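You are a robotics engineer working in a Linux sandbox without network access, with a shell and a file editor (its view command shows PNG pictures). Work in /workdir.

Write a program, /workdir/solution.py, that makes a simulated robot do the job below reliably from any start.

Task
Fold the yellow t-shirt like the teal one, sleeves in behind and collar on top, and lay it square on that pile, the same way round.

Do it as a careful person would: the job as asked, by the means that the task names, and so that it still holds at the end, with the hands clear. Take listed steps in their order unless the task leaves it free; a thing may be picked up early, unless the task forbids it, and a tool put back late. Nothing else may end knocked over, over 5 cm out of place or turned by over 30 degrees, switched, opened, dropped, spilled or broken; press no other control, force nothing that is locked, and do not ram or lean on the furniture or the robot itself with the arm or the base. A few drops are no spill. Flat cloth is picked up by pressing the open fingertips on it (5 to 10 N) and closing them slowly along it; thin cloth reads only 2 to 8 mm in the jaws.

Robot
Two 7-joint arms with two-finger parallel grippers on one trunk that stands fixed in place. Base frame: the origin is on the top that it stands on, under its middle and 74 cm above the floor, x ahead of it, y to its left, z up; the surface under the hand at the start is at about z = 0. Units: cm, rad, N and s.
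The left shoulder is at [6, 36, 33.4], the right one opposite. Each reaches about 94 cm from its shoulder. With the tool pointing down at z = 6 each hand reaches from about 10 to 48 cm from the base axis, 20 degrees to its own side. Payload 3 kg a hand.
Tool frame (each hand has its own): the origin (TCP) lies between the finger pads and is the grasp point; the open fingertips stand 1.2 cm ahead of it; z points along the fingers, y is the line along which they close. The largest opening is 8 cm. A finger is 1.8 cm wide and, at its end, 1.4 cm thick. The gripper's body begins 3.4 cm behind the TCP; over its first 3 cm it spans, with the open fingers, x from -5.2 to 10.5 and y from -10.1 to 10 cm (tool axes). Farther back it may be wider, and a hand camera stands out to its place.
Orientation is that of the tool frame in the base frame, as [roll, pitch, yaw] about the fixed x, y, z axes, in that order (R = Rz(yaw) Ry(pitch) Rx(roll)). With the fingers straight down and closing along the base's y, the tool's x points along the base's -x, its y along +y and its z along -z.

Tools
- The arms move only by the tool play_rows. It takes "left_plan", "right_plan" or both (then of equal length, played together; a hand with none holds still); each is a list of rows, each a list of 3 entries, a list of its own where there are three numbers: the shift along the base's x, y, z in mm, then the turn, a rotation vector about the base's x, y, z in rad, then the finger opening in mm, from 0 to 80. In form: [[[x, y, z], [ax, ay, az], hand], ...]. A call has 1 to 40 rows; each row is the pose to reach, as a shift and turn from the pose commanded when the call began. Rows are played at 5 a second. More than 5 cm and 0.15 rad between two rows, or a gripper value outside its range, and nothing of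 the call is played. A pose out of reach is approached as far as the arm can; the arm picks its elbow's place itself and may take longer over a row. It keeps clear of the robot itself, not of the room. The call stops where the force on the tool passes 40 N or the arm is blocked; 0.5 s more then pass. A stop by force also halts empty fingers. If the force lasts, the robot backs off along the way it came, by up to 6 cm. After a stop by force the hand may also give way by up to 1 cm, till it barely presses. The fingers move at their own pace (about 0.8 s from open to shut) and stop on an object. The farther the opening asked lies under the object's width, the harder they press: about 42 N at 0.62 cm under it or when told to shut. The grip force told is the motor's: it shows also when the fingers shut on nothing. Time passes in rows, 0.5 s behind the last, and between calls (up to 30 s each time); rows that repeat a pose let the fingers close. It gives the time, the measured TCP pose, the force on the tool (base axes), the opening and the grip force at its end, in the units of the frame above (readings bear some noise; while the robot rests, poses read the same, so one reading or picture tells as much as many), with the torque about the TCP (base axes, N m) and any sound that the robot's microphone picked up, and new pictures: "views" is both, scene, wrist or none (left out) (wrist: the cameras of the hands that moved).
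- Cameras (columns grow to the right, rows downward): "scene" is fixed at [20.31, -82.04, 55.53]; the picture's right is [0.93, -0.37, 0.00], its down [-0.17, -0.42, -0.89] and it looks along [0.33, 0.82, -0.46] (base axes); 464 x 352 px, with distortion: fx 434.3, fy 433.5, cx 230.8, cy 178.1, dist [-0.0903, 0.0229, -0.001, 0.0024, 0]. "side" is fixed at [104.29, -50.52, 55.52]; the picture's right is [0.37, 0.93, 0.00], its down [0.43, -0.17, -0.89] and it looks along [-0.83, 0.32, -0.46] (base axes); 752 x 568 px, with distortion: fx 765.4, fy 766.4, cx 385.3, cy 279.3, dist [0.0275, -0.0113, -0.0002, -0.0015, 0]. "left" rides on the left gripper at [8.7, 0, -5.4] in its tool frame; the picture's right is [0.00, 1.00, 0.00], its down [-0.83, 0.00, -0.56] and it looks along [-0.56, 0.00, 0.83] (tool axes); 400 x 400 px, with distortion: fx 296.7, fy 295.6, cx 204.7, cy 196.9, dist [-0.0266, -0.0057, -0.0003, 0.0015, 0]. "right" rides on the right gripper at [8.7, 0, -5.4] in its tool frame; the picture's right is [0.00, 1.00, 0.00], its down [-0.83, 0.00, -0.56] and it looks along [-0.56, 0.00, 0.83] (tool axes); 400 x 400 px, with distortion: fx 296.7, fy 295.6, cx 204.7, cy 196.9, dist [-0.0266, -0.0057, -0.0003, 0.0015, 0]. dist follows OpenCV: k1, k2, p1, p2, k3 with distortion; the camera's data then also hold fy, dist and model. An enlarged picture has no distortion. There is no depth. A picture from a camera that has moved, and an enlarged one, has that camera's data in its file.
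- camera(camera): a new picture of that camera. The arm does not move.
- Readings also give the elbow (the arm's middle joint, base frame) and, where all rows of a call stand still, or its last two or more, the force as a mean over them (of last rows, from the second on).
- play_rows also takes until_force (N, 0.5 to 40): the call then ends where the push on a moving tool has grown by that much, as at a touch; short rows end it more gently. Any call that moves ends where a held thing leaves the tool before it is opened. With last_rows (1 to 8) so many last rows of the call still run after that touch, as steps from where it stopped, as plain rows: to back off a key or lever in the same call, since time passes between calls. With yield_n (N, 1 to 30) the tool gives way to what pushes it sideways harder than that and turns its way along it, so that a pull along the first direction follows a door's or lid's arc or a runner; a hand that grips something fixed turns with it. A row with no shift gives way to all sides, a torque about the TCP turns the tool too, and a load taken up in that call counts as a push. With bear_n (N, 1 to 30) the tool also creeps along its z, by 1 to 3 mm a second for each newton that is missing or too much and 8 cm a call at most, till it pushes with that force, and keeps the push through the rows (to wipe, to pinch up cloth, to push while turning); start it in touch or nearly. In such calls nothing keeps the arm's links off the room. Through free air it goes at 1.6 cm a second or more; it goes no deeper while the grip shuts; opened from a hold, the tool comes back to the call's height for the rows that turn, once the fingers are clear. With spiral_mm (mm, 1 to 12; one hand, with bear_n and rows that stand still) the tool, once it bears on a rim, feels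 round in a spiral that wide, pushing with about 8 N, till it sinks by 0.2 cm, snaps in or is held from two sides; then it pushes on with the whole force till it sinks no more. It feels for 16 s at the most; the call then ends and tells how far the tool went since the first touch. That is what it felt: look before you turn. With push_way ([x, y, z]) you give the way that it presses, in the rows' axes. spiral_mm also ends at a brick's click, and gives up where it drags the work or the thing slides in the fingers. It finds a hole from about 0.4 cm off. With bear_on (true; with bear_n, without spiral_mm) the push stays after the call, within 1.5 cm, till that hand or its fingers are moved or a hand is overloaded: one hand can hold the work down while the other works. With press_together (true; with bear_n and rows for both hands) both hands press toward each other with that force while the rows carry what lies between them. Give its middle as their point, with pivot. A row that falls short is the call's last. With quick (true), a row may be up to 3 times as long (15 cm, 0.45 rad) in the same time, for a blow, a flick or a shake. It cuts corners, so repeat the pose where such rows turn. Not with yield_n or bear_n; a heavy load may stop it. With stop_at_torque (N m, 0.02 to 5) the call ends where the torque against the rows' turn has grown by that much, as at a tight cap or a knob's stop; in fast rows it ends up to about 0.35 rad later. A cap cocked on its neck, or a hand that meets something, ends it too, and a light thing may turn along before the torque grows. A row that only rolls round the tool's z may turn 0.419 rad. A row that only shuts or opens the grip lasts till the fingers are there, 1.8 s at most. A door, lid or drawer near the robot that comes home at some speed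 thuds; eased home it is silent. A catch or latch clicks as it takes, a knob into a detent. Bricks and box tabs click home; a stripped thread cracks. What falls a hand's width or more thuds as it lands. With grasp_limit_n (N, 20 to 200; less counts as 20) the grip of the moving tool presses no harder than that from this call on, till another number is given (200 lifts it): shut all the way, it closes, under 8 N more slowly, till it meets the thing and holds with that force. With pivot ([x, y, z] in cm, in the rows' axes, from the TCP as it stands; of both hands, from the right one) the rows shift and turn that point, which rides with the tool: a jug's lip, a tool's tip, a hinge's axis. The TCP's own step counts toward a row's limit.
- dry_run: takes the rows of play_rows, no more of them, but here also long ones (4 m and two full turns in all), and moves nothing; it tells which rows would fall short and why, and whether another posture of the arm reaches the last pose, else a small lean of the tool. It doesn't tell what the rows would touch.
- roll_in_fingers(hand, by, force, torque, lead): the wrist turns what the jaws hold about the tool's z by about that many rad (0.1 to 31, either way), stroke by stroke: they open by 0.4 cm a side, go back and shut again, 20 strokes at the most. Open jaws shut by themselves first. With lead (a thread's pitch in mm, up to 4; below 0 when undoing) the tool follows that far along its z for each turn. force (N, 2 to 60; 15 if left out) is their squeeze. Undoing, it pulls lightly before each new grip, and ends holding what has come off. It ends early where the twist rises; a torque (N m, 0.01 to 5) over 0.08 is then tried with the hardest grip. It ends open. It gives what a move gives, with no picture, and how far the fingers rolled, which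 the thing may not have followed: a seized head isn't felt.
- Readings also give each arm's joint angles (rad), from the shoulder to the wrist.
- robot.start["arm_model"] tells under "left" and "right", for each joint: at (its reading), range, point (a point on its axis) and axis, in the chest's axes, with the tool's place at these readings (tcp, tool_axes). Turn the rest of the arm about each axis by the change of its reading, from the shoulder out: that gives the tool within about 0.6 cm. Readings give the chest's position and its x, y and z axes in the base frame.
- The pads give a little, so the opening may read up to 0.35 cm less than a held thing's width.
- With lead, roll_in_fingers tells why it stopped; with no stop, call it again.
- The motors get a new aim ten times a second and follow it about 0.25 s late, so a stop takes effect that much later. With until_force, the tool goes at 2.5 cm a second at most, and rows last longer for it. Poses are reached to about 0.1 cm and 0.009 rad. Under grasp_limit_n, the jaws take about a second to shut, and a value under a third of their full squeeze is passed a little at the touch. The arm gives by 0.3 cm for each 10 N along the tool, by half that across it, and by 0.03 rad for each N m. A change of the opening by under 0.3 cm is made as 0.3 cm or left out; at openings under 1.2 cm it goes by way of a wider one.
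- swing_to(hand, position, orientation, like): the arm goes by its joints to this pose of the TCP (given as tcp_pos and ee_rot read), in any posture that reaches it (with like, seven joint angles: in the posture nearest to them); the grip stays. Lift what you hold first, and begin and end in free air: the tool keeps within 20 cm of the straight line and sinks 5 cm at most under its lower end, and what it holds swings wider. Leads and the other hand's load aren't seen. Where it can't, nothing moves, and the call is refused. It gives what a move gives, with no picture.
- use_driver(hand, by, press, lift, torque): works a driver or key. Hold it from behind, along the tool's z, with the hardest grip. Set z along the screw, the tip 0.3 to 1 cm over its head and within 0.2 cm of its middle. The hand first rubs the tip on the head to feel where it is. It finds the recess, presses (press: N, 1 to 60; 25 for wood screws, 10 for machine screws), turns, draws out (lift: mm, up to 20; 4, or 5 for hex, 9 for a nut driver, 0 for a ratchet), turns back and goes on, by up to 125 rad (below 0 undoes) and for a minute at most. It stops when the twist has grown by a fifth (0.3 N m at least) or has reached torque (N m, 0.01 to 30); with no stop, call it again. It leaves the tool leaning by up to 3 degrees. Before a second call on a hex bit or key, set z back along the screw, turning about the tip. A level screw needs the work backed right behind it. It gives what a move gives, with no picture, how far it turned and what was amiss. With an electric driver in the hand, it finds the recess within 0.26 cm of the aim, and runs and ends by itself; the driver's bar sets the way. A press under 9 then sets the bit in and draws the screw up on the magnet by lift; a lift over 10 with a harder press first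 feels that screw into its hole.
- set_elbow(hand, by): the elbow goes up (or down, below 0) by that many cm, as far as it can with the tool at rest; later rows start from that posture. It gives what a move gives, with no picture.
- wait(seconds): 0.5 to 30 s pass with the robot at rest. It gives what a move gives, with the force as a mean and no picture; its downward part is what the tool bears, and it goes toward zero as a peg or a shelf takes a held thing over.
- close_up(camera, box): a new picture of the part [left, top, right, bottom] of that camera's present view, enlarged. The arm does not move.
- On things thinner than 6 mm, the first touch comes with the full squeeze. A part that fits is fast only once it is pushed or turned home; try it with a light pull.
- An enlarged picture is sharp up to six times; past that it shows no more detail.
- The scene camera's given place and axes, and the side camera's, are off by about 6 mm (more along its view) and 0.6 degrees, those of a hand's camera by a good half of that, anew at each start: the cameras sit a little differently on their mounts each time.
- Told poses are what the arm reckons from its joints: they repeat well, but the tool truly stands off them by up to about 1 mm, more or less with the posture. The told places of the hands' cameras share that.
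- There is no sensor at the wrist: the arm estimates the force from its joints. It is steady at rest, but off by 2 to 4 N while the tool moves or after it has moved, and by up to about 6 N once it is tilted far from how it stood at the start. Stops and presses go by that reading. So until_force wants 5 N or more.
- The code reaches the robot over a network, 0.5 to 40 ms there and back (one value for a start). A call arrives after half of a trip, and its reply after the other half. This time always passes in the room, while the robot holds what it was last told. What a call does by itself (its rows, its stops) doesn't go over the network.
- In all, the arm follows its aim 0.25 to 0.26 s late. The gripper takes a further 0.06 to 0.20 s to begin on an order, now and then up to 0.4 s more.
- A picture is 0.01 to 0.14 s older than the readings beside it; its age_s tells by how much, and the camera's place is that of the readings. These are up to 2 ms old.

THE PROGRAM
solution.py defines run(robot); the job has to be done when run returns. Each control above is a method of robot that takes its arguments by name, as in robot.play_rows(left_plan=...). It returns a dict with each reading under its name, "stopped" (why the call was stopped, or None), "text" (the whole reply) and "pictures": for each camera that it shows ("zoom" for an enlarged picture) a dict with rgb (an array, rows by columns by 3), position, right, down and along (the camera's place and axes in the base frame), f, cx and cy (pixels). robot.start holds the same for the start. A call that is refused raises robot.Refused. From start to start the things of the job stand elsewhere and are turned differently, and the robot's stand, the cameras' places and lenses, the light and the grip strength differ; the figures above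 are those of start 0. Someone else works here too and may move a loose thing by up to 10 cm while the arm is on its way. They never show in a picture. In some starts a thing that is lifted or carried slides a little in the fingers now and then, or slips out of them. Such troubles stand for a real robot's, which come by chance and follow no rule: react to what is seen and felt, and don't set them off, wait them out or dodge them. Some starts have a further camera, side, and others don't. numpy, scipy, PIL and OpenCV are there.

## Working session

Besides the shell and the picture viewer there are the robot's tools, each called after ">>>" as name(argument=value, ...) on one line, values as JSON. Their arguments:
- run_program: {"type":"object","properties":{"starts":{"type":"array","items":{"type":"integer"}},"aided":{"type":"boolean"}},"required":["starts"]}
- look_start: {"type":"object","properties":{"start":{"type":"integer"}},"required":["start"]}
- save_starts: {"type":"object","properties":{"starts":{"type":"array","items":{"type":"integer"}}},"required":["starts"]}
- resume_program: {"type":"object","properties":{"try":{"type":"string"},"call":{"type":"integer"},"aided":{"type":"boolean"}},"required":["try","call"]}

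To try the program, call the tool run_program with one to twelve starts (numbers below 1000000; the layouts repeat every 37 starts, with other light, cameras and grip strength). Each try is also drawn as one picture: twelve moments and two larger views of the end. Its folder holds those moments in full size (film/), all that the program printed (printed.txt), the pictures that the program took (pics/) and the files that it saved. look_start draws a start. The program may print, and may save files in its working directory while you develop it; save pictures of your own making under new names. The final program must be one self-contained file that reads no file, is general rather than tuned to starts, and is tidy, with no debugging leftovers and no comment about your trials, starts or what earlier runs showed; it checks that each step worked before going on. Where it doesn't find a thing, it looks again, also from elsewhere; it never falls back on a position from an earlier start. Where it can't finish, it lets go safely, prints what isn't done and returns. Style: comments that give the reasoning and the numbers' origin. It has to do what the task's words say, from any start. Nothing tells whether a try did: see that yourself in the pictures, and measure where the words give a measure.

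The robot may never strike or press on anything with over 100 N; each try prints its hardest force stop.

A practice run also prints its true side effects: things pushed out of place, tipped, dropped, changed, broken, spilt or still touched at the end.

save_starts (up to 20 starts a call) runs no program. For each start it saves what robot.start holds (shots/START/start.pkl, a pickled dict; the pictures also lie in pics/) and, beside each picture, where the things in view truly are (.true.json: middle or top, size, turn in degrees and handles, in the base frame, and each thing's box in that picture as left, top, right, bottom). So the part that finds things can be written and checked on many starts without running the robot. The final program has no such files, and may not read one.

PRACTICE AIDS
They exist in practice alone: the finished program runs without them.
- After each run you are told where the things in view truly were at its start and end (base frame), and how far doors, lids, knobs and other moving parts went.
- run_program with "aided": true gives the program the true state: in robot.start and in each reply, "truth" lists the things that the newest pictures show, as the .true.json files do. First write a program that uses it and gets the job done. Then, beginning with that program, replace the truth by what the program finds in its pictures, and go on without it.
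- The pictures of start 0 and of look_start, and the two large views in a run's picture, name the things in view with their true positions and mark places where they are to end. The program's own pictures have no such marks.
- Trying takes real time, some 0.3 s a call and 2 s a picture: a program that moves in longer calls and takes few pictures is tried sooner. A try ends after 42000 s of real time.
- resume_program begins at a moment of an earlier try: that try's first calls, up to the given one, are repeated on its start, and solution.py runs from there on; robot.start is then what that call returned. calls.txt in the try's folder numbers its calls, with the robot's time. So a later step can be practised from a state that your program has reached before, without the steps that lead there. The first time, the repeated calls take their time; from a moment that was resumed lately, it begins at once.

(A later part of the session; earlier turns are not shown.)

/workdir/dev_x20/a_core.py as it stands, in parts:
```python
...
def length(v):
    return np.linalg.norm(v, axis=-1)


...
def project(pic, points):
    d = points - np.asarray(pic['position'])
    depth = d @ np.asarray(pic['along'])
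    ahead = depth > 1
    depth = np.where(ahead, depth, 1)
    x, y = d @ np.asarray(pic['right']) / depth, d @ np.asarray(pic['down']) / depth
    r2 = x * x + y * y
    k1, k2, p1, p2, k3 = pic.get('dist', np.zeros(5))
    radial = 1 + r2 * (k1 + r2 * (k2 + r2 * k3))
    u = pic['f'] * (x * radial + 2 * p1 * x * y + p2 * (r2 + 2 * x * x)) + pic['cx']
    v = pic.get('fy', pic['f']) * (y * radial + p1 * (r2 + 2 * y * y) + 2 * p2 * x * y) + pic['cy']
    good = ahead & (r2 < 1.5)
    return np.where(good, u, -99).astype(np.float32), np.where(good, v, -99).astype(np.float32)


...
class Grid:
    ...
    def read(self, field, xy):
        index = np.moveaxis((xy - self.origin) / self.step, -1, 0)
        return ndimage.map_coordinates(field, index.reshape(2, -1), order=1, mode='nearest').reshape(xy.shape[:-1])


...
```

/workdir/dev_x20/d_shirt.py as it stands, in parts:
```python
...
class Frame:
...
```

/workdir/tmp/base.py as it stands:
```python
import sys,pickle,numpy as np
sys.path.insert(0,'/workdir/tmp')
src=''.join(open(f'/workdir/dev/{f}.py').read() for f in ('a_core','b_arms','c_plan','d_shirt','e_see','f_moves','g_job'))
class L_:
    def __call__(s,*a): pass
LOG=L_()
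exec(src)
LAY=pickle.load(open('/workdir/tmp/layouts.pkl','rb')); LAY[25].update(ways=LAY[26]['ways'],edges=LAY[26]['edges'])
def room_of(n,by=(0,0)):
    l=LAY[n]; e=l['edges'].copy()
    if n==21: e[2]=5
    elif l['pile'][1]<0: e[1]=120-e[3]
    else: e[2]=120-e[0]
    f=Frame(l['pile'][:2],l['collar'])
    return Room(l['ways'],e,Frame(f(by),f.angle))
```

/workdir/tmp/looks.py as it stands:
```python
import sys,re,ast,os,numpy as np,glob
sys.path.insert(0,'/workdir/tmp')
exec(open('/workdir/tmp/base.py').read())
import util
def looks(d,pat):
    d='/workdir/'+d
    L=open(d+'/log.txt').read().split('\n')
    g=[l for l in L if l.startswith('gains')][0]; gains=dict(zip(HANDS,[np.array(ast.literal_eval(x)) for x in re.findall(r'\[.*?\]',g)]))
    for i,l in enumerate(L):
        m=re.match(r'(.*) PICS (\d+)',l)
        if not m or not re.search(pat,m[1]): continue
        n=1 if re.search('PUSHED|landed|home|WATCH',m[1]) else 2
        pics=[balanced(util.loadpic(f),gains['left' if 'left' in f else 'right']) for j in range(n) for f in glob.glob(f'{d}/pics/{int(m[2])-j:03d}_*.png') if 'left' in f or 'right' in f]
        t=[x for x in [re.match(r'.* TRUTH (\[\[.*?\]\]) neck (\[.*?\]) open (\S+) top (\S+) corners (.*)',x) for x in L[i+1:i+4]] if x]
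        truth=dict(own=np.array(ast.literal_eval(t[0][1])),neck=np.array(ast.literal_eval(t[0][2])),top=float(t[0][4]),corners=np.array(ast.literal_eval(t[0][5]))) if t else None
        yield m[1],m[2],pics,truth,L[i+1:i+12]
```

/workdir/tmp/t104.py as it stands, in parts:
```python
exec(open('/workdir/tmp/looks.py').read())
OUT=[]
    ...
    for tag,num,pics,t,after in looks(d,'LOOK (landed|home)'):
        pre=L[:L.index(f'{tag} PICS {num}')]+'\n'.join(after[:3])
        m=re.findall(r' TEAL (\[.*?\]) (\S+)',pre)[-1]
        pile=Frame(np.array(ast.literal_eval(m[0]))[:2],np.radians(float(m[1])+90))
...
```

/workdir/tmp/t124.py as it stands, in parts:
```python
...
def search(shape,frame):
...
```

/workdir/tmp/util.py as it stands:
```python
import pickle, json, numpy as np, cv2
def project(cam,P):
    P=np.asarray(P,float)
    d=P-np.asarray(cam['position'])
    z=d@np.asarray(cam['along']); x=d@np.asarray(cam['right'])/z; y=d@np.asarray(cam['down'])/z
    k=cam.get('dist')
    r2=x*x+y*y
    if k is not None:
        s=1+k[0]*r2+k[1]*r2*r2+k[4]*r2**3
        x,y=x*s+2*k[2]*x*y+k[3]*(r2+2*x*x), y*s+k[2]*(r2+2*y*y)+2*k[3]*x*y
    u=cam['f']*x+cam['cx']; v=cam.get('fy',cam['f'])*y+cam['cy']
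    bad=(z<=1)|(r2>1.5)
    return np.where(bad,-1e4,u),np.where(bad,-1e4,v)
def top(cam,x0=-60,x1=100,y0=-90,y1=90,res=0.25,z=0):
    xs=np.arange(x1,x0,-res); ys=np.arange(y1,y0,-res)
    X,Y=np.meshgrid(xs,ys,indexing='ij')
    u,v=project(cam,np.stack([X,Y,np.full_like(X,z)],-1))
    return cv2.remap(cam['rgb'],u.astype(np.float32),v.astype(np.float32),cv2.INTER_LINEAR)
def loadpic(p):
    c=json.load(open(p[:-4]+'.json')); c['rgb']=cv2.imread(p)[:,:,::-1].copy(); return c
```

```bash
cd /workdir; for s in 337 344 351 352 355 369 348 360 335 338 346 354; do echo == $s; awk '/^m[0-9]+ t=/{t=$2; r=$3} /^(CONE|WIDE|END LAY|SIDE|TRANSFER|SETBACK|END |FAILED|LANDED|REPINCH|HOME|PUSH |LIFT)/{print t, r, $0}' runs/032_start$s/log.txt | sed -E 's/LANDED.*faults/LANDED/' | cut -c1-120; done
```

```text
== 337
t=5.2 real=16 CONE [45.25, -22.5] lobe 0 0
t=64.3 real=1633 WIDE [29.3, -25.99] 230 -1 sleeve hand right laycost 0.0
t=84.9 real=2125 CONE [27.94, 1.23] hem 0
t=114.0 real=2735 WIDE [29.3, -25.99] 230 -1 sleeve hand right laycost 0.0
t=147.4 real=3424 END LAY hem [37.06, -9.66] 340 drag 7
t=185.3 real=4106 SIDE berth [42.0, -4.0] 140 1 drag 4 last True
t=260.1 real=5161 PUSH right [-0.0, 18.0] lean 0.53 yaw -3.14 at [-0.66, -12.69]
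t=284.2 real=5374 TRANSFER
t=301.1 real=5770 LANDED [0.64, 0.28, 0.47, 0.17, 0.44, 0.09, 0.12]
t=301.1 real=5770 LANDED [0.64, 0.28, 0.47, 0.17, 0.44, 0.09, 0.12]
t=301.1 real=5770 HOME [-1.34, 18.27] 7.99 0.64
t=303.7 real=5781 PUSH right [-1.21, -18.28] lean 0.45 yaw 0.0 at [0.08, 12.68]
t=312.4 real=5872 LANDED [0.62, 0.23, 0.51, 0.2, 0.48, 0.09, 0.16]
t=312.4 real=5872 HOME [-1.23, 0.89] 12.73 0.62
t=312.4 real=5872 LANDED [0.62, 0.23, 0.51, 0.2, 0.48, 0.09, 0.16]
t=312.4 real=5872 END done
== 344
t=4.9 real=14 CONE [50.5, -29.75] lobe 0 0
t=67.8 real=1602 WIDE [29.56, -26.14] 230 1 sleeve hand left laycost 0.0
t=100.5 real=2213 END LAY shoulders [28.12, -11.32] 160 drag 11
t=135.7 real=2841 END LAY hem [34.87, -16.5] 150 drag 7
t=171.2 real=3483 SIDE berth [30.0, -10.0] 150 -1 drag 14 last True
t=251.9 real=4716 PUSH right [0.0, 18.0] lean 0.53 yaw -3.14 at [-0.66, -12.69]
t=281.8 real=5153 TRANSFER
t=299.4 real=5616 LANDED [0.79, 0.59, 0.42, 0.25, 0.3, 0.15, 0.11]
t=299.4 real=5616 LANDED [0.79, 0.59, 0.42, 0.25, 0.3, 0.15, 0.11]
t=299.4 real=5616 HOME [-1.04, 18.22] 6.53 0.79
t=302.2 real=5629 PUSH right [-1.04, -18.22] lean 0.45 yaw 0.0 at [0.06, 12.69]
t=310.8 real=5742 LANDED [0.76, 0.54, 0.41, 0.24, 0.31, 0.15, 0.12]
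t=310.8 real=5742 HOME [-0.76, 0.47] 2.41 0.76
t=310.8 real=5742 LANDED [0.76, 0.54, 0.41, 0.24, 0.31, 0.15, 0.12]
t=310.8 real=5742 END done
== 351
t=5.0 real=14 CONE [43.5, -25.75] lobe 0 0
t=67.3 real=1775 WIDE [29.3, -25.99] 230 -1 sleeve hand right laycost 0.0
t=96.8 real=2230 END LAY hem [37.06, -9.66] 340 drag 7
t=137.8 real=2865 SIDE berth [40.0, -2.0] 140 1 drag 4 last True
t=225.7 real=4318 SETBACK the arms have no way for the next step
t=243.0 real=4407 SETBACK the arms have no way for the next step
t=263.5 real=4643 SETBACK the arms have no way for the next step
t=268.0 real=4657 CONE [23.62, 6.87] lobe 0 0
t=297.7 real=5226 WIDE [29.3, -25.99] 230 -1 sleeve hand right laycost 0.0
t=316.2 real=5515 CONE [37.88, 4.26] cuff -1
t=352.4 real=6056 WIDE [29.3, -25.99] 230 -1 sleeve hand right laycost 0.0
t=385.9 real=6475 END LAY shoulders [28.27, -9.0] 150 drag 11
t=389.7 real=6551 SETBACK the cloth slipped out of the fingers
t=413.6 real=7084 WIDE [29.56, -26.14] 230 1 sleeve hand left laycost 0.0
t=432.0 real=7280 END capped
== 352
t=5.1 real=15 CONE [49.75, -31.5] lobe 0 0
t=63.1 real=1379 WIDE [29.3, -25.99] 230 -1 sleeve hand right laycost 0.0
t=93.8 real=2083 REPINCH ['left'] [0.19]
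t=98.1 real=2171 END LAY hem [37.06, -9.66] 340 drag 7
t=137.3 real=2653 SIDE berth [42.0, -6.0] 140 1 drag 4 last True
t=212.8 real=4019 PUSH right [-0.0, 15.0] lean 0.53 yaw -3.14 at [-0.66, -12.69]
t=242.8 real=4432 TRANSFER
t=259.8 real=4862 LANDED [0.28, 0.23, 0.57, 0.15, 0.9, 0.06, 0.11]
t=259.8 real=4862 LANDED [0.28, 0.23, 0.57, 0.15, 0.9, 0.06, 0.11]
t=259.8 real=4862 HOME [-1.92, 15.05] 9.44 0.9
t=262.6 real=4877 PUSH right [-0.58, -15.16] lean 0.45 yaw 0.0 at [0.09, 12.68]
t=271.1 real=5051 LANDED [0.28, 0.18, 0.65, 0.2, 0.91, 0.06, 0.07]
t=271.1 real=5051 HOME [-1.29, 0.68] 10.19 0.91
t=271.1 real=5051 LANDED [0.28, 0.18, 0.65, 0.2, 0.91, 0.06, 0.07]
t=271.1 real=5051 END done
== 355
t=4.7 real=16 CONE [36.5, -30.5] lobe 0 0
t=59.5 real=1488 WIDE [29.3, -27.99] 230 -1 sleeve hand right laycost 0.0
t=93.1 real=2259 END LAY hem [35.06, -9.66] 340 drag 7
t=125.6 real=2630 END LAY hem [34.87, -16.5] 150 drag 7
t=145.7 real=2987 CONE [59.95, -17.4] hem 0
t=179.9 real=3959 WIDE [31.3, -27.99] 230 -1 sleeve hand right laycost 0.0
t=211.6 real=4427 END LAY shoulders [28.27, -9.0] 150 drag 11
t=212.7 real=4449 SETBACK stopped in row 3 (right hand): the held thing left the tool; the commanded pose is now the mea
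t=222.8 real=4493 CONE [51.79, -39.35] hem 0
t=248.9 real=5084 WIDE [29.36, -25.63] 240 1 sleeve hand left laycost 0.0
t=281.9 real=5576 REPINCH ['right'] [0.0]
t=290.6 real=5749 END LAY shoulders [28.27, -9.0] 150 drag 11
t=308.3 real=5964 CONE [36.04, -32.27] hem 0
t=341.3 real=6384 WIDE [29.3, -27.99] 230 -1 sleeve hand right laycost 0.0
t=360.1 real=6725 END capped
== 369
t=4.9 real=14 CONE [47.25, -26.75] lobe 0 0
t=70.2 real=1720 WIDE [31.3, -27.99] 230 -1 sleeve hand right laycost 0.0
t=102.0 real=2310 END LAY shoulders [41.73, -17.0] 330 drag 7
t=117.9 real=2619 CONE [31.41, 4.88] hem 0
t=144.2 real=3129 WIDE [29.3, -27.99] 230 -1 sleeve hand right laycost 0.0
t=177.0 real=3941 END LAY shoulders [41.73, -17.0] 330 drag 7
t=212.8 real=4481 SIDE berth [40.0, -4.0] 140 1 drag 4 last True
t=291.8 real=5592 PUSH right [0.0, 18.0] lean 0.53 yaw -3.14 at [-0.66, -12.69]
t=317.0 real=5786 TRANSFER
t=334.0 real=6078 LANDED [0.26, 0.3, 0.25, 0.17, 0.0, 0.31, 0.07]
t=334.0 real=6078 LANDED [0.26, 0.3, 0.25, 0.17, 0.0, 0.31, 0.07]
t=334.0 real=6078 HOME [-2.31, 16.95] 9.49 0.31
t=337.2 real=6090 PUSH right [-0.52, -17.1] lean 0.45 yaw 0.0 at [0.09, 12.68]
t=345.8 real=6179 LANDED [0.22, 0.31, 0.31, 0.25, 0.02, 0.31, 0.07]
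t=345.8 real=6179 HOME [-1.93, -0.09] 9.87 0.31
t=345.8 real=6179 LANDED [0.22, 0.31, 0.31, 0.25, 0.02, 0.31, 0.07]
t=345.8 real=6179 END done
== 348
t=5.5 real=15 CONE [52.75, -42.75] lobe 0 0
t=65.2 real=1425 WIDE [27.3, -29.99] 230 -1 sleeve hand right laycost 0.0
t=103.7 real=2278 END LAY hem [36.77, -18.64] 140 drag 7
t=143.4 real=2886 SIDE berth [40.0, -10.0] 130 1 drag 4 last True
t=215.8 real=4205 PUSH right [0.0, 18.0] lean 0.0 yaw 0.0 at [0.0, -12.15]
t=243.8 real=4607 TRANSFER
t=261.5 real=5097 LANDED [0.61, 0.42, 0.8, 0.32, 0.32, 0.21, 0.02]
t=261.5 real=5097 LANDED [0.61, 0.42, 0.8, 0.32, 0.32, 0.21, 0.02]
t=261.5 real=5097 HOME [0.5, 18.02] 2.39 0.8
t=263.9 real=5108 PUSH right [-1.25, -17.99] lean 0.45 yaw 0.0 at [0.02, 12.69]
t=272.7 real=5216 LANDED [0.59, 0.36, 0.82, 0.27, 0.31, 0.21, 0.07]
t=272.7 real=5216 HOME [1.35, 0.33] 2.73 0.82
t=272.7 real=5216 LANDED [0.59, 0.36, 0.82, 0.27, 0.31, 0.21, 0.07]
t=272.7 real=5216 END done
== 360
t=4.6 real=13 CONE [54.75, -31.75] lobe 0 0
t=66.6 real=1598 WIDE [29.3, -25.99] 230 -1 sleeve hand right laycost 0.0
t=98.7 real=2252 END LAY shoulders [45.53, -19.29] 320 drag 11
t=129.0 real=2716 END LAY hem [37.06, -9.66] 340 drag 7
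t=172.5 real=3523 SIDE berth [42.0, -6.0] 140 1 drag 4 last True
t=249.7 real=4790 PUSH right [0.0, 15.0] lean 0.53 yaw -3.14 at [-0.66, -12.69]
t=273.7 real=5040 TRANSFER
t=295.6 real=5641 LANDED [0.53, 0.2, 0.29, 0.19, 0.26, 0.14, 0.12]
t=295.6 real=5641 LANDED [0.53, 0.2, 0.29, 0.19, 0.26, 0.14, 0.12]
t=295.6 real=5641 HOME [-0.52, 15.48] 4.74 0.53
t=298.4 real=5653 PUSH right [-0.77, -15.47] lean 0.45 yaw 0.0 at [0.04, 12.69]
t=306.7 real=5739 LANDED [0.51, 0.1, 0.39, 0.16, 0.29, 0.14, 0.09]
t=306.7 real=5739 HOME [0.25, 0.62] 2.49 0.51
t=306.7 real=5739 LANDED [0.51, 0.1, 0.39, 0.16, 0.29, 0.14, 0.09]
t=306.7 real=5739 END done
== 335
t=40.7 real=361 PUSH left [12.0, -0.0] lean 0.0 yaw 1.57 at [-10.15, 0.0]
t=53.7 real=419 CONE [33.52, 36.76] lobe 0 0
t=88.4 real=1623 WIDE [24.7, 19.36] 150 -1 sleeve hand right laycost 0.0
t=121.9 real=2366 END LAY hem [33.36, 6.77] 310 drag 11
t=157.8 real=2975 SIDE berth [26.0, 2.0] 290 1 drag 14 last True
t=224.2 real=3988 SETBACK the arms have no way for the next step
t=267.8 real=4126 SETBACK the arms have no way for the next step
t=347.7 real=5169 TRANSFER
t=363.7 real=5659 LANDED [0.41, 0.26, 0.45, 0.24, 0.49, 0.82, 0.68]
t=363.7 real=5659 LANDED [0.41, 0.26, 0.45, 0.24, 0.49, 0.82, 0.68]
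t=363.7 real=5659 HOME [12.41, 0.21] 0.52 0.82
t=367.6 real=5674 PUSH left [-12.41, -0.09] lean 0.45 yaw -1.57 at [10.69, -0.0]
t=375.2 real=5762 LANDED [0.42, 0.24, 0.51, 0.22, 0.44, 0.82, 0.69]
t=375.2 real=5762 HOME [0.6, -0.86] 5.06 0.82
t=375.2 real=5762 LANDED [0.42, 0.24, 0.51, 0.22, 0.44, 0.82, 0.69]
t=375.2 real=5762 END done
== 338
t=41.5 real=329 PUSH left [12.0, 0.0] lean 0.0 yaw 1.57 at [-10.15, -0.0]
t=53.8 real=382 CONE [39.25, 55.48] lobe 0 0
t=91.2 real=1818 WIDE [22.86, 26.57] 160 1 sleeve hand left laycost 0.0
t=144.7 real=2277 CONE [46.71, 4.04] cuff -1
t=174.9 real=2992 WIDE [22.7, 29.36] 150 -1 sleeve hand right laycost 0.0
t=204.4 real=3716 END LAY hem [33.13, 11.5] 30 drag 7
t=241.4 real=4327 END LAY hem [32.87, 20.5] 210 drag 7
t=280.7 real=5141 SIDE berth [38.0, 6.0] 40 1 drag 4 last True
t=357.2 real=6081 PUSH left [-6.31, 1.06] lean 0.0 yaw -1.57 at [10.15, -0.0]
t=380.6 real=6232 TRANSFER
t=402.5 real=6907 LANDED [0.4, 0.48, 0.66, 0.2, 0.55, 0.62, 0.33]
t=402.5 real=6907 LANDED [0.4, 0.48, 0.66, 0.2, 0.55, 0.62, 0.33]
t=402.5 real=6907 HOME [5.87, -0.42] 4.49 0.66
t=407.6 real=6923 PUSH left [-5.82, 0.88] lean 0.45 yaw -1.57 at [10.69, -0.04]
t=414.5 real=6991 LANDED [0.4, 0.48, 0.61, 0.26, 0.56, 0.62, 0.35]
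t=414.5 real=6991 HOME [-0.13, -0.1] 3.8 0.62
t=414.5 real=6991 LANDED [0.4, 0.48, 0.61, 0.26, 0.56, 0.62, 0.35]
t=414.5 real=6991 END done
== 346
t=41.2 real=322 PUSH left [-30.0, 0.0] lean 0.0 yaw 1.57 at [10.15, 0.0]
t=57.8 real=406 CONE [37.6, 41.74] lobe 0 0
t=97.4 real=1987 WIDE [18.7, 31.36] 150 -1 sleeve hand right laycost 0.0
t=131.6 real=2487 END LAY hem [41.13, 18.5] 330 drag 11
t=166.2 real=3040 SIDE berth [48.0, 24.0] 320 -1 drag 14 last True
t=235.0 real=4398 PUSH left [18.28, 0.4] lean 0.0 yaw 1.57 at [-10.15, -0.0]
t=259.5 real=4597 TRANSFER
t=279.8 real=5284 LANDED [0.42, 0.39, 0.47, 0.18, 0.51, 0.32, 0.14]
t=279.8 real=5284 LANDED [0.42, 0.39, 0.47, 0.18, 0.51, 0.32, 0.14]
t=279.8 real=5284 HOME [-11.5, -0.08] -1.73 0.51
t=282.6 real=5296 PUSH left [11.5, 0.43] lean 0.45 yaw 1.57 at [-10.69, -0.02]
t=290.7 real=5390 LANDED [0.42, 0.39, 0.49, 0.19, 0.49, 0.32, 0.15]
t=290.7 real=5390 HOME [0.4, -0.03] -1.35 0.49
t=290.7 real=5390 LANDED [0.42, 0.39, 0.49, 0.19, 0.49, 0.32, 0.15]
t=290.7 real=5390 END done
== 354
t=4.8 real=13 CONE [20.0, 24.25] lobe 0 0
t=68.5 real=1540 WIDE [24.86, -30.57] 200 -1 sleeve hand right laycost 0.0
t=102.6 real=2266 END LAY hem [37.06, -7.66] 340 drag 7
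t=136.5 real=2675 SIDE berth [36.0, -18.0] 320 1 drag 9 last True
t=196.8 real=3793 REPINCH ['left'] [0.15]
t=202.8 real=4022 REPINCH ['left'] [0.0]
t=209.4 real=4221 SETBACK a pinch caught nothing
t=236.2 real=4486 SETBACK the arms have no way for the next step
t=262.5 real=4641 SETBACK the arms have no way for the next step
t=330.5 real=5434 TRANSFER
t=351.4 real=5956 LANDED [0.63, 0.26, 0.36, 0.29, 0.01, 0.93, 0.37]
t=351.4 real=5956 CONE [38.34, 33.61] lobe 0 0
t=385.5 real=6468 WIDE [24.86, -30.57] 200 -1 sleeve hand right laycost 0.0
t=403.4 real=6732 END capped
```

```bash
cd /workdir; python tmp/t120.py runs/032_* | cut -c1-120; python tmp/t123.py runs/032_*
```

```text
runs/032_start335 est [0.1 0.1] 0.9 [5.3 5.2 6.8 5.9] 4.7
runs/032_start337 est [0.2 0. ] 1.4 [6.6 4.9 4.5 7.4] 4.3
runs/032_start338 est [0.1 0.3] 1.7 [5.8 4.6 4.9 6.9] 4.3
runs/032_start344 est [-0.1 -0.1] 0.3 [6.4 4.8 4.9 6.4] 4.3
runs/032_start346 est [0.6 0.1] 0.6 [6.7 4.7 5.3 6.6] 4.3
runs/032_start348 est [-0.1 -0.2] 1.7 [7.1 6.1 4.9 6.1] 4.3
runs/032_start352 est [ 0.6 -0.3] 0.4 [6.7 4.8 5.  6.5] 4.3
runs/032_start354 est [ 0.3 -0.2] 1.8 [4.6 4.9 6.  6.9] 4.3
runs/032_start360 est [0.2 0.1] 0.7 [6.7 4.8 5.3 6. ] 4.3
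runs/032_start369 est [-0.1 -0.5] 1.2 [6.  5.  4.2 5.8] 4.3
tart335 1 before: top -5 bot 6 neck [-1.7 19. ] | after: head -2 top 4 bot -2 neck [ 2.6 19.5] botmid [-0.1 -9.7] neck [3.3 9.7] pile [53. 19.] 133 turn -160
tart337 1 before: top -5 bot 3 neck [-1.4 20.5] | after: head 2 top 0 bot -3 neck [ 1.  21.3] botmid [  0.  -11.2] neck [ 0.4 10. ] pile [ 37. -32.] 54 turn -93
tart338 1 before: top -7 bot -0 neck [-2.3 20.8] | after: head -5 top 8 bot 0 neck [ 2.3 20.8] botmid [ -0.6 -10.5] neck [ 3.5 10. ] pile [62. 35.] 144 turn 100
tart344 -1 before: top 4 bot -3 neck [ 2.1 21.3] | after: head 3 top -0 bot -5 neck [-1.2 22.2] botmid [ -0.7 -11.4] neck [-3.  10.7] pile [ 38. -30.] 51 turn -101
tart346 -1 before: top 5 bot 3 neck [ 2.  21.3] | after: head -2 top -3 bot 0 neck [-1.7 21.4] botmid [  0.1 -10.8] neck [-0.7 10.7] pile [37.  2.] 138 turn 176
tart348 1 before: top -5 bot 2 neck [-1.4 19.5] | after: head 2 top 5 bot -4 neck [ 1.8 19.9] botmid [ -1.  -10.5] neck [0.2 9.4] pile [ 42. -43.] 55 turn -79
tart352 1 before: top -7 bot 2 neck [-2.5 19.9] | after: head -1 top 4 bot 0 neck [ 2.1 20.5] botmid [  0.8 -11. ] neck [3.4 9.5] pile [ 36. -34.] 55 turn -86
tart354 1 before: top -6 bot 2 neck [-1.1 21.1] | after: head -7 top 5 bot 3 neck [ 0.4 22.6] botmid [ -0.3 -11.3] neck [ 2.7 11.1] pile [48. 27.] -176 turn -140
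tart360 1 before: top -5 bot 1 neck [-1.4 20.3] | after: head -0 top 3 bot -3 neck [ 1.1 21.4] botmid [ -0.5 -11.7] neck [0.8 9.7] pile [ 38. -37.] 52 turn -89
tart369 1 before: top -5 bot -2 neck [-0.8 21.8] | after: head -0 top 2 bot 2 neck [ 0.1 21.9] botmid [ -0.6 -11.3] neck [-0.4 10.6] pile [ 36. -31.] 57 turn -85
```

View /workdir/tmp/a.png

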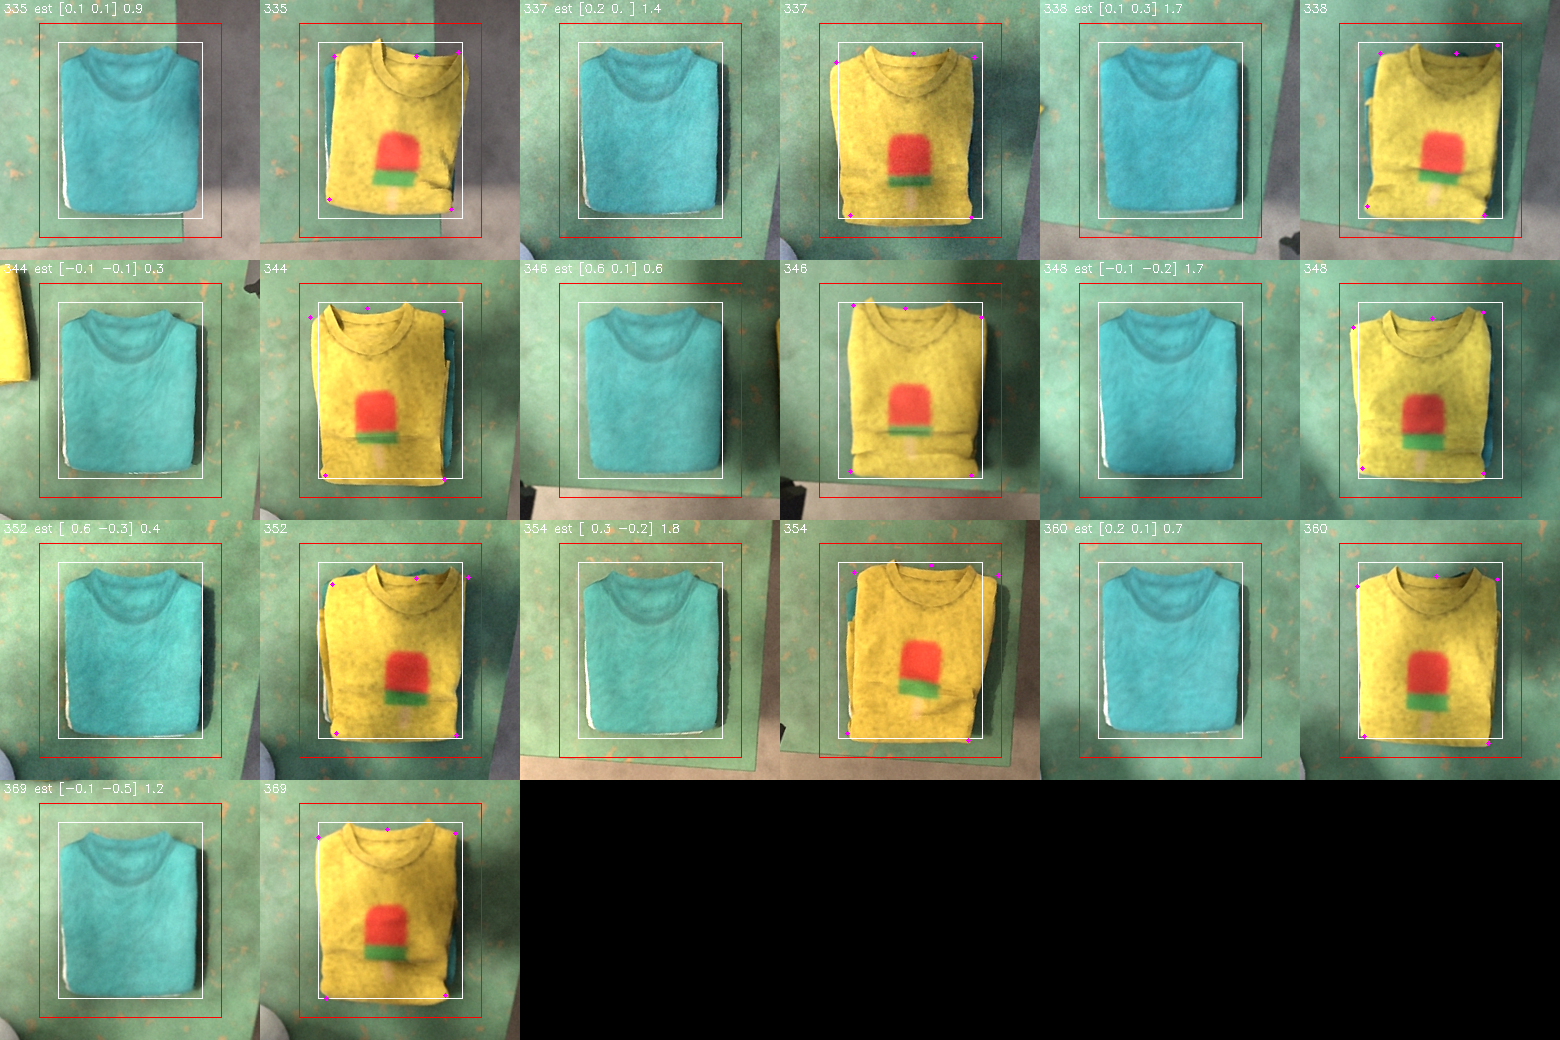

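```bash
cd /workdir; cat > tmp/t126.py <<'EOF'
# side / strip / packet / landed in the shirt's own frame
exec(open('/workdir/tmp/looks.py').read())
LOG=lambda *a:None
def draw(a,F,z,w=190,h=340,s=6.5,top=4):
    P=F(np.dstack(np.meshgrid((np.arange(w)-w/2)/s,top-np.arange(h)/s)))
    u,v=project(a,np.dstack([P,np.full((h,w),z)])); im=cv2.remap(a['rgb'],u,v,cv2.INTER_CUBIC)
    im=np.ascontiguousarray(np.clip(im*(190/np.percentile(im[im.sum(-1)>0],85)),0,255).astype(np.uint8))
    for x in (-8.9,0,8.9): cv2.line(im,(int(w/2+x*s),0),(int(w/2+x*s),h),(255,255,255),1)
    return im
ims=[]
for d in sys.argv[1:]:
    L=open('/workdir/'+d+'/log.txt').read()
    m=re.search(r'SIDE berth \[(.*?)\] (\S+) (\S+)',L); ang=np.radians(float(m[2])); sign=int(m[3]); seen=set()
    for tag,num,pics,t,after in looks(d,'LOOK (side|strip|packet|landed)'):
        if tag in seen: continue
        seen.add(tag); neck=t['neck'][:2]
        if 'landed' in tag:
            m=re.findall(r' TEAL (\[.*?\]) (\S+)',L[:L.index(f'{tag} PICS {num}')]+'\n'.join(after[:3]))[-1]
            F=Frame(neck,np.radians(float(m[1])+90),-sign)
        else: F=Frame(neck,ang,sign)
        a=max(pics,key=lambda p:-length(np.asarray(p['position'])[:2]-neck))
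        im=draw(a,F,dict(side=0.6,strip=1.0,packet=1.2,landed=5.5)[tag[5:]]); cv2.putText(im,d[-3:]+tag[4:],(3,330),0,0.45,(255,255,255)); ims.append(im)
    ims+=[np.zeros_like(ims[0])]*(-len(ims)%4)
cols=8; ims+=[np.zeros_like(ims[0])]*(-len(ims)%cols)
cv2.imwrite('/workdir/tmp/a.png',np.vstack([np.hstack(ims[i:i+cols]) for i in range(0,len(ims),cols)])[:,:,::-1])
EOF
python tmp/t126.py runs/032_start{352,338,346,344,335,369,337,348}; for s in 352 338 346 344 335 369 337 348 360 354; do echo == $s; grep -E '^(half-laid|strip collar)' runs/032_start$s/log.txt | cut -c1-260 | head -2; done
```

```text
== 352
half-laid flaw 0.43 worst 1.66 near [0.9, 0.7, 0.8, 0.8, 0.9, 1.0, 1.1, 1.1, 1.2, 1.3, 1.3, 1.7] bottom [-0.9, -0.8, -0.8, -0.7, 0.1, -0.1, -0.3] far [-0.1, -0.1, -0.1, 0.1, 0.1, 0.1, 0.2]
strip collar 0.18 [-1.82, 0.77] 0.01 edges [[8.3, 8.1, 8.1, 8.1, 8.0, 8.1, 8.2, 8.2, 8.2, 8.8, 8.8, 8.8], [7.8, 8.0, 8.1, 8.3, 8.3, 8.4, 8.4, 8.5, 8.5, 8.5, 8.7, 8.6]] bottom [-43.8, -44.4]
== 338
half-laid flaw 0.42 worst 1.09 near [-0.9, -1.1, -1.1, -0.9, -0.7, -0.7, -0.5, -0.3, -0.1, 0.3, 0.7, 0.9] bottom [-0.7, -0.0, -0.1, 0.3, 0.4, 0.4, 0.1] far [-1.1, -0.5, -0.2, 0.0, -0.1, -0.2, -0.1]
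strip collar 0.24 [-1.21, 0.11] 0.04 edges [[8.0, 7.7, 7.6, 7.5, 7.6, 7.7, 7.6, 7.6, 7.5, 7.8, 8.0, 7.9], [8.3, 7.7, 7.8, 7.5, 7.3, 7.6, 7.7, 7.6, 7.7, 7.8, 7.9, 8.0]] bottom [-42.66, -42.04]
== 346
half-laid flaw 0.3 worst 0.38 near [0.4, 0.1, 0.0, -0.1, 0.0, 0.3, 0.2, 0.1, 0.0, 0.1, -0.0, 0.0] bottom [0.0, 0.2, 0.2, -0.0, -0.2, -0.2, -0.1] far [0.1, -0.0, -0.0, -0.0, -0.2, -0.2, -0.1]
strip collar 0.23 [0.61, 0.44] -0.03 edges [[7.5, 7.5, 7.8, 7.9, 8.0, 8.2, 8.1, 8.2, 8.1, 8.0, 8.1, 8.1], [8.0, 7.8, 7.7, 7.6, 7.7, 7.8, 7.9, 8.0, 8.1, 8.2, 8.3, 8.2]] bottom [-42.97, -42.34]
== 344
half-laid flaw 0.21 worst 1.2 near [-1.2, -0.9, -0.9, -0.9, -0.8, -0.8, -0.7, -0.6, -0.5, -0.4, -0.2, -0.1] bottom [-0.2, -0.2, -0.1, -0.2, -0.3, -0.1, -0.0] far [0.2, 0.1, -0.0, -0.1, -0.1, -0.1, -0.1]
strip collar 0.22 [0.96, -0.23] -0.07 edges [[7.4, 7.6, 7.8, 7.6, 7.7, 7.7, 7.8, 7.9, 8.0, 8.1, 8.2, 8.2], [7.5, 7.6, 7.6, 7.6, 7.7, 7.7, 7.8, 7.8, 8.0, 8.2, 8.1, 8.1]] bottom [-43.9, -43.3]
== 335
half-laid flaw 0.27 worst 0.78 near [-0.7, -0.7, -0.7, -0.7, -0.6, -0.5, -0.6, -0.5, -0.5, -0.3, 0.1, 0.2] bottom [-0.8, -0.6, -0.2, -0.1, -0.1, 0.1, -0.0] far [0.0, -0.1, -0.0, -0.1, -0.1, -0.2, -0.1]
strip collar 0.15 [-0.79, 0.42] 0.02 edges [[7.4, 7.5, 7.4, 7.3, 7.4, 7.3, 7.4, 7.4, 7.5, 7.7, 8.0, 8.2], [7.0, 7.0, 7.2, 7.4, 7.5, 7.7, 8.0, 8.1, 7.9, 7.9, 7.7, 7.6]] bottom [-43.47, -43.67]
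== 369
half-laid flaw 0.42 worst 0.99 near [-0.1, -0.3, -0.3, -0.3, -0.3, -0.2, -0.3, -0.2, -0.2, -0.2, -0.0, 0.2] bottom [-1.0, -0.7, -0.3, -0.2, 0.0, 0.3, 0.3] far [-0.2, -0.3, -0.2, -0.3, -0.3, -0.4, -0.3]
strip collar 0.17 [-0.23, 0.0] -0.02 edges [[8.0, 7.8, 7.7, 7.8, 7.7, 7.9, 7.9, 8.0, 8.0, 8.2, 8.2, 8.4], [7.6, 7.9, 7.9, 8.0, 8.0, 8.0, 8.1, 8.2, 8.2, 8.2, 8.2, 8.2]] bottom [-43.31, -43.23]
== 337
half-laid flaw 0.31 worst 1.25 near [-0.6, -0.5, -0.2, -0.1, -0.1, 0.1, 0.1, 0.2, 0.4, 0.5, 1.0, 1.2] bottom [-0.6, -0.4, -0.1, -0.1, 0.1, 0.2, 0.2] far [-0.2, -0.2, -0.2, -0.4, -0.4, -0.3, -0.3]
strip collar 0.13 [-0.77, 0.4] -0.0 edges [[7.4, 7.5, 7.5, 7.5, 7.5, 7.6, 7.7, 7.9, 7.8, 8.0, 8.5, 8.6], [6.8, 7.2, 7.4, 7.5, 7.8, 7.8, 8.0, 8.2, 8.2, 8.3, 8.3, 8.2]] bottom [-43.34, -43.42]
== 348
half-laid flaw 0.32 worst 0.58 near [0.3, 0.1, 0.2, 0.2, 0.2, 0.2, 0.3, 0.1, 0.1, 0.2, 0.2, 0.6] bottom [-0.6, -0.5, -0.4, -0.3, -0.2, -0.1, 0.0] far [0.2, 0.2, -0.0, 0.0, -0.2, -0.3, -0.5]
strip collar 0.17 [-0.18, -0.0] -0.04 edges [[7.6, 7.7, 7.7, 7.8, 7.9, 8.0, 8.1, 8.0, 8.0, 8.3, 8.4, 8.6], [7.3, 7.5, 7.6, 7.9, 8.0, 8.1, 8.2, 8.3, 8.4, 8.3, 8.3, 8.2]] bottom [-43.75, -43.59]
== 360
half-laid flaw 0.3 worst 0.74 near [0.5, 0.3, 0.4, 0.4, 0.4, 0.4, 0.3, 0.3, 0.3, 0.4, 0.4, 0.7] bottom [-0.6, -0.5, -0.3, 0.1, 0.3, 0.5, 0.7] far [-0.6, -0.3, -0.4, -0.4, -0.4, -0.6, -0.7]
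strip collar 0.13 [-0.47, 0.38] -0.05 edges [[8.0, 7.8, 7.8, 7.9, 8.0, 8.0, 8.1, 8.2, 8.3, 8.4, 8.4, 8.7], [7.5, 7.7, 7.9, 8.0, 8.1, 8.3, 8.3, 8.3, 8.5, 8.6, 8.6, 8.3]] bottom [-43.21, -42.68]
== 354
half-laid flaw 0.47 worst 0.78 near [-0.5, -0.6, -0.6, -0.5, -0.5, -0.6, -0.4, -0.5, -0.5, -0.4, 0.1, 0.3] bottom [-0.8, -0.4, -0.4, -0.3, -0.4, -0.2, -0.3] far [0.2, 0.1, -0.1, 0.0, 0.1, 0.0, -0.1]
strip collar 0.21 [-0.83, 0.4] -0.01 edges [[7.8, 7.8, 7.9, 8.0, 8.1, 8.1, 8.2, 8.0, 8.1, 8.0, 8.2, 8.6], [7.5, 7.8, 8.0, 8.1, 8.3, 8.3, 8.3, 8.2, 8.1, 8.2, 8.3, 8.3]] bottom [-43.3, -43.39]
```

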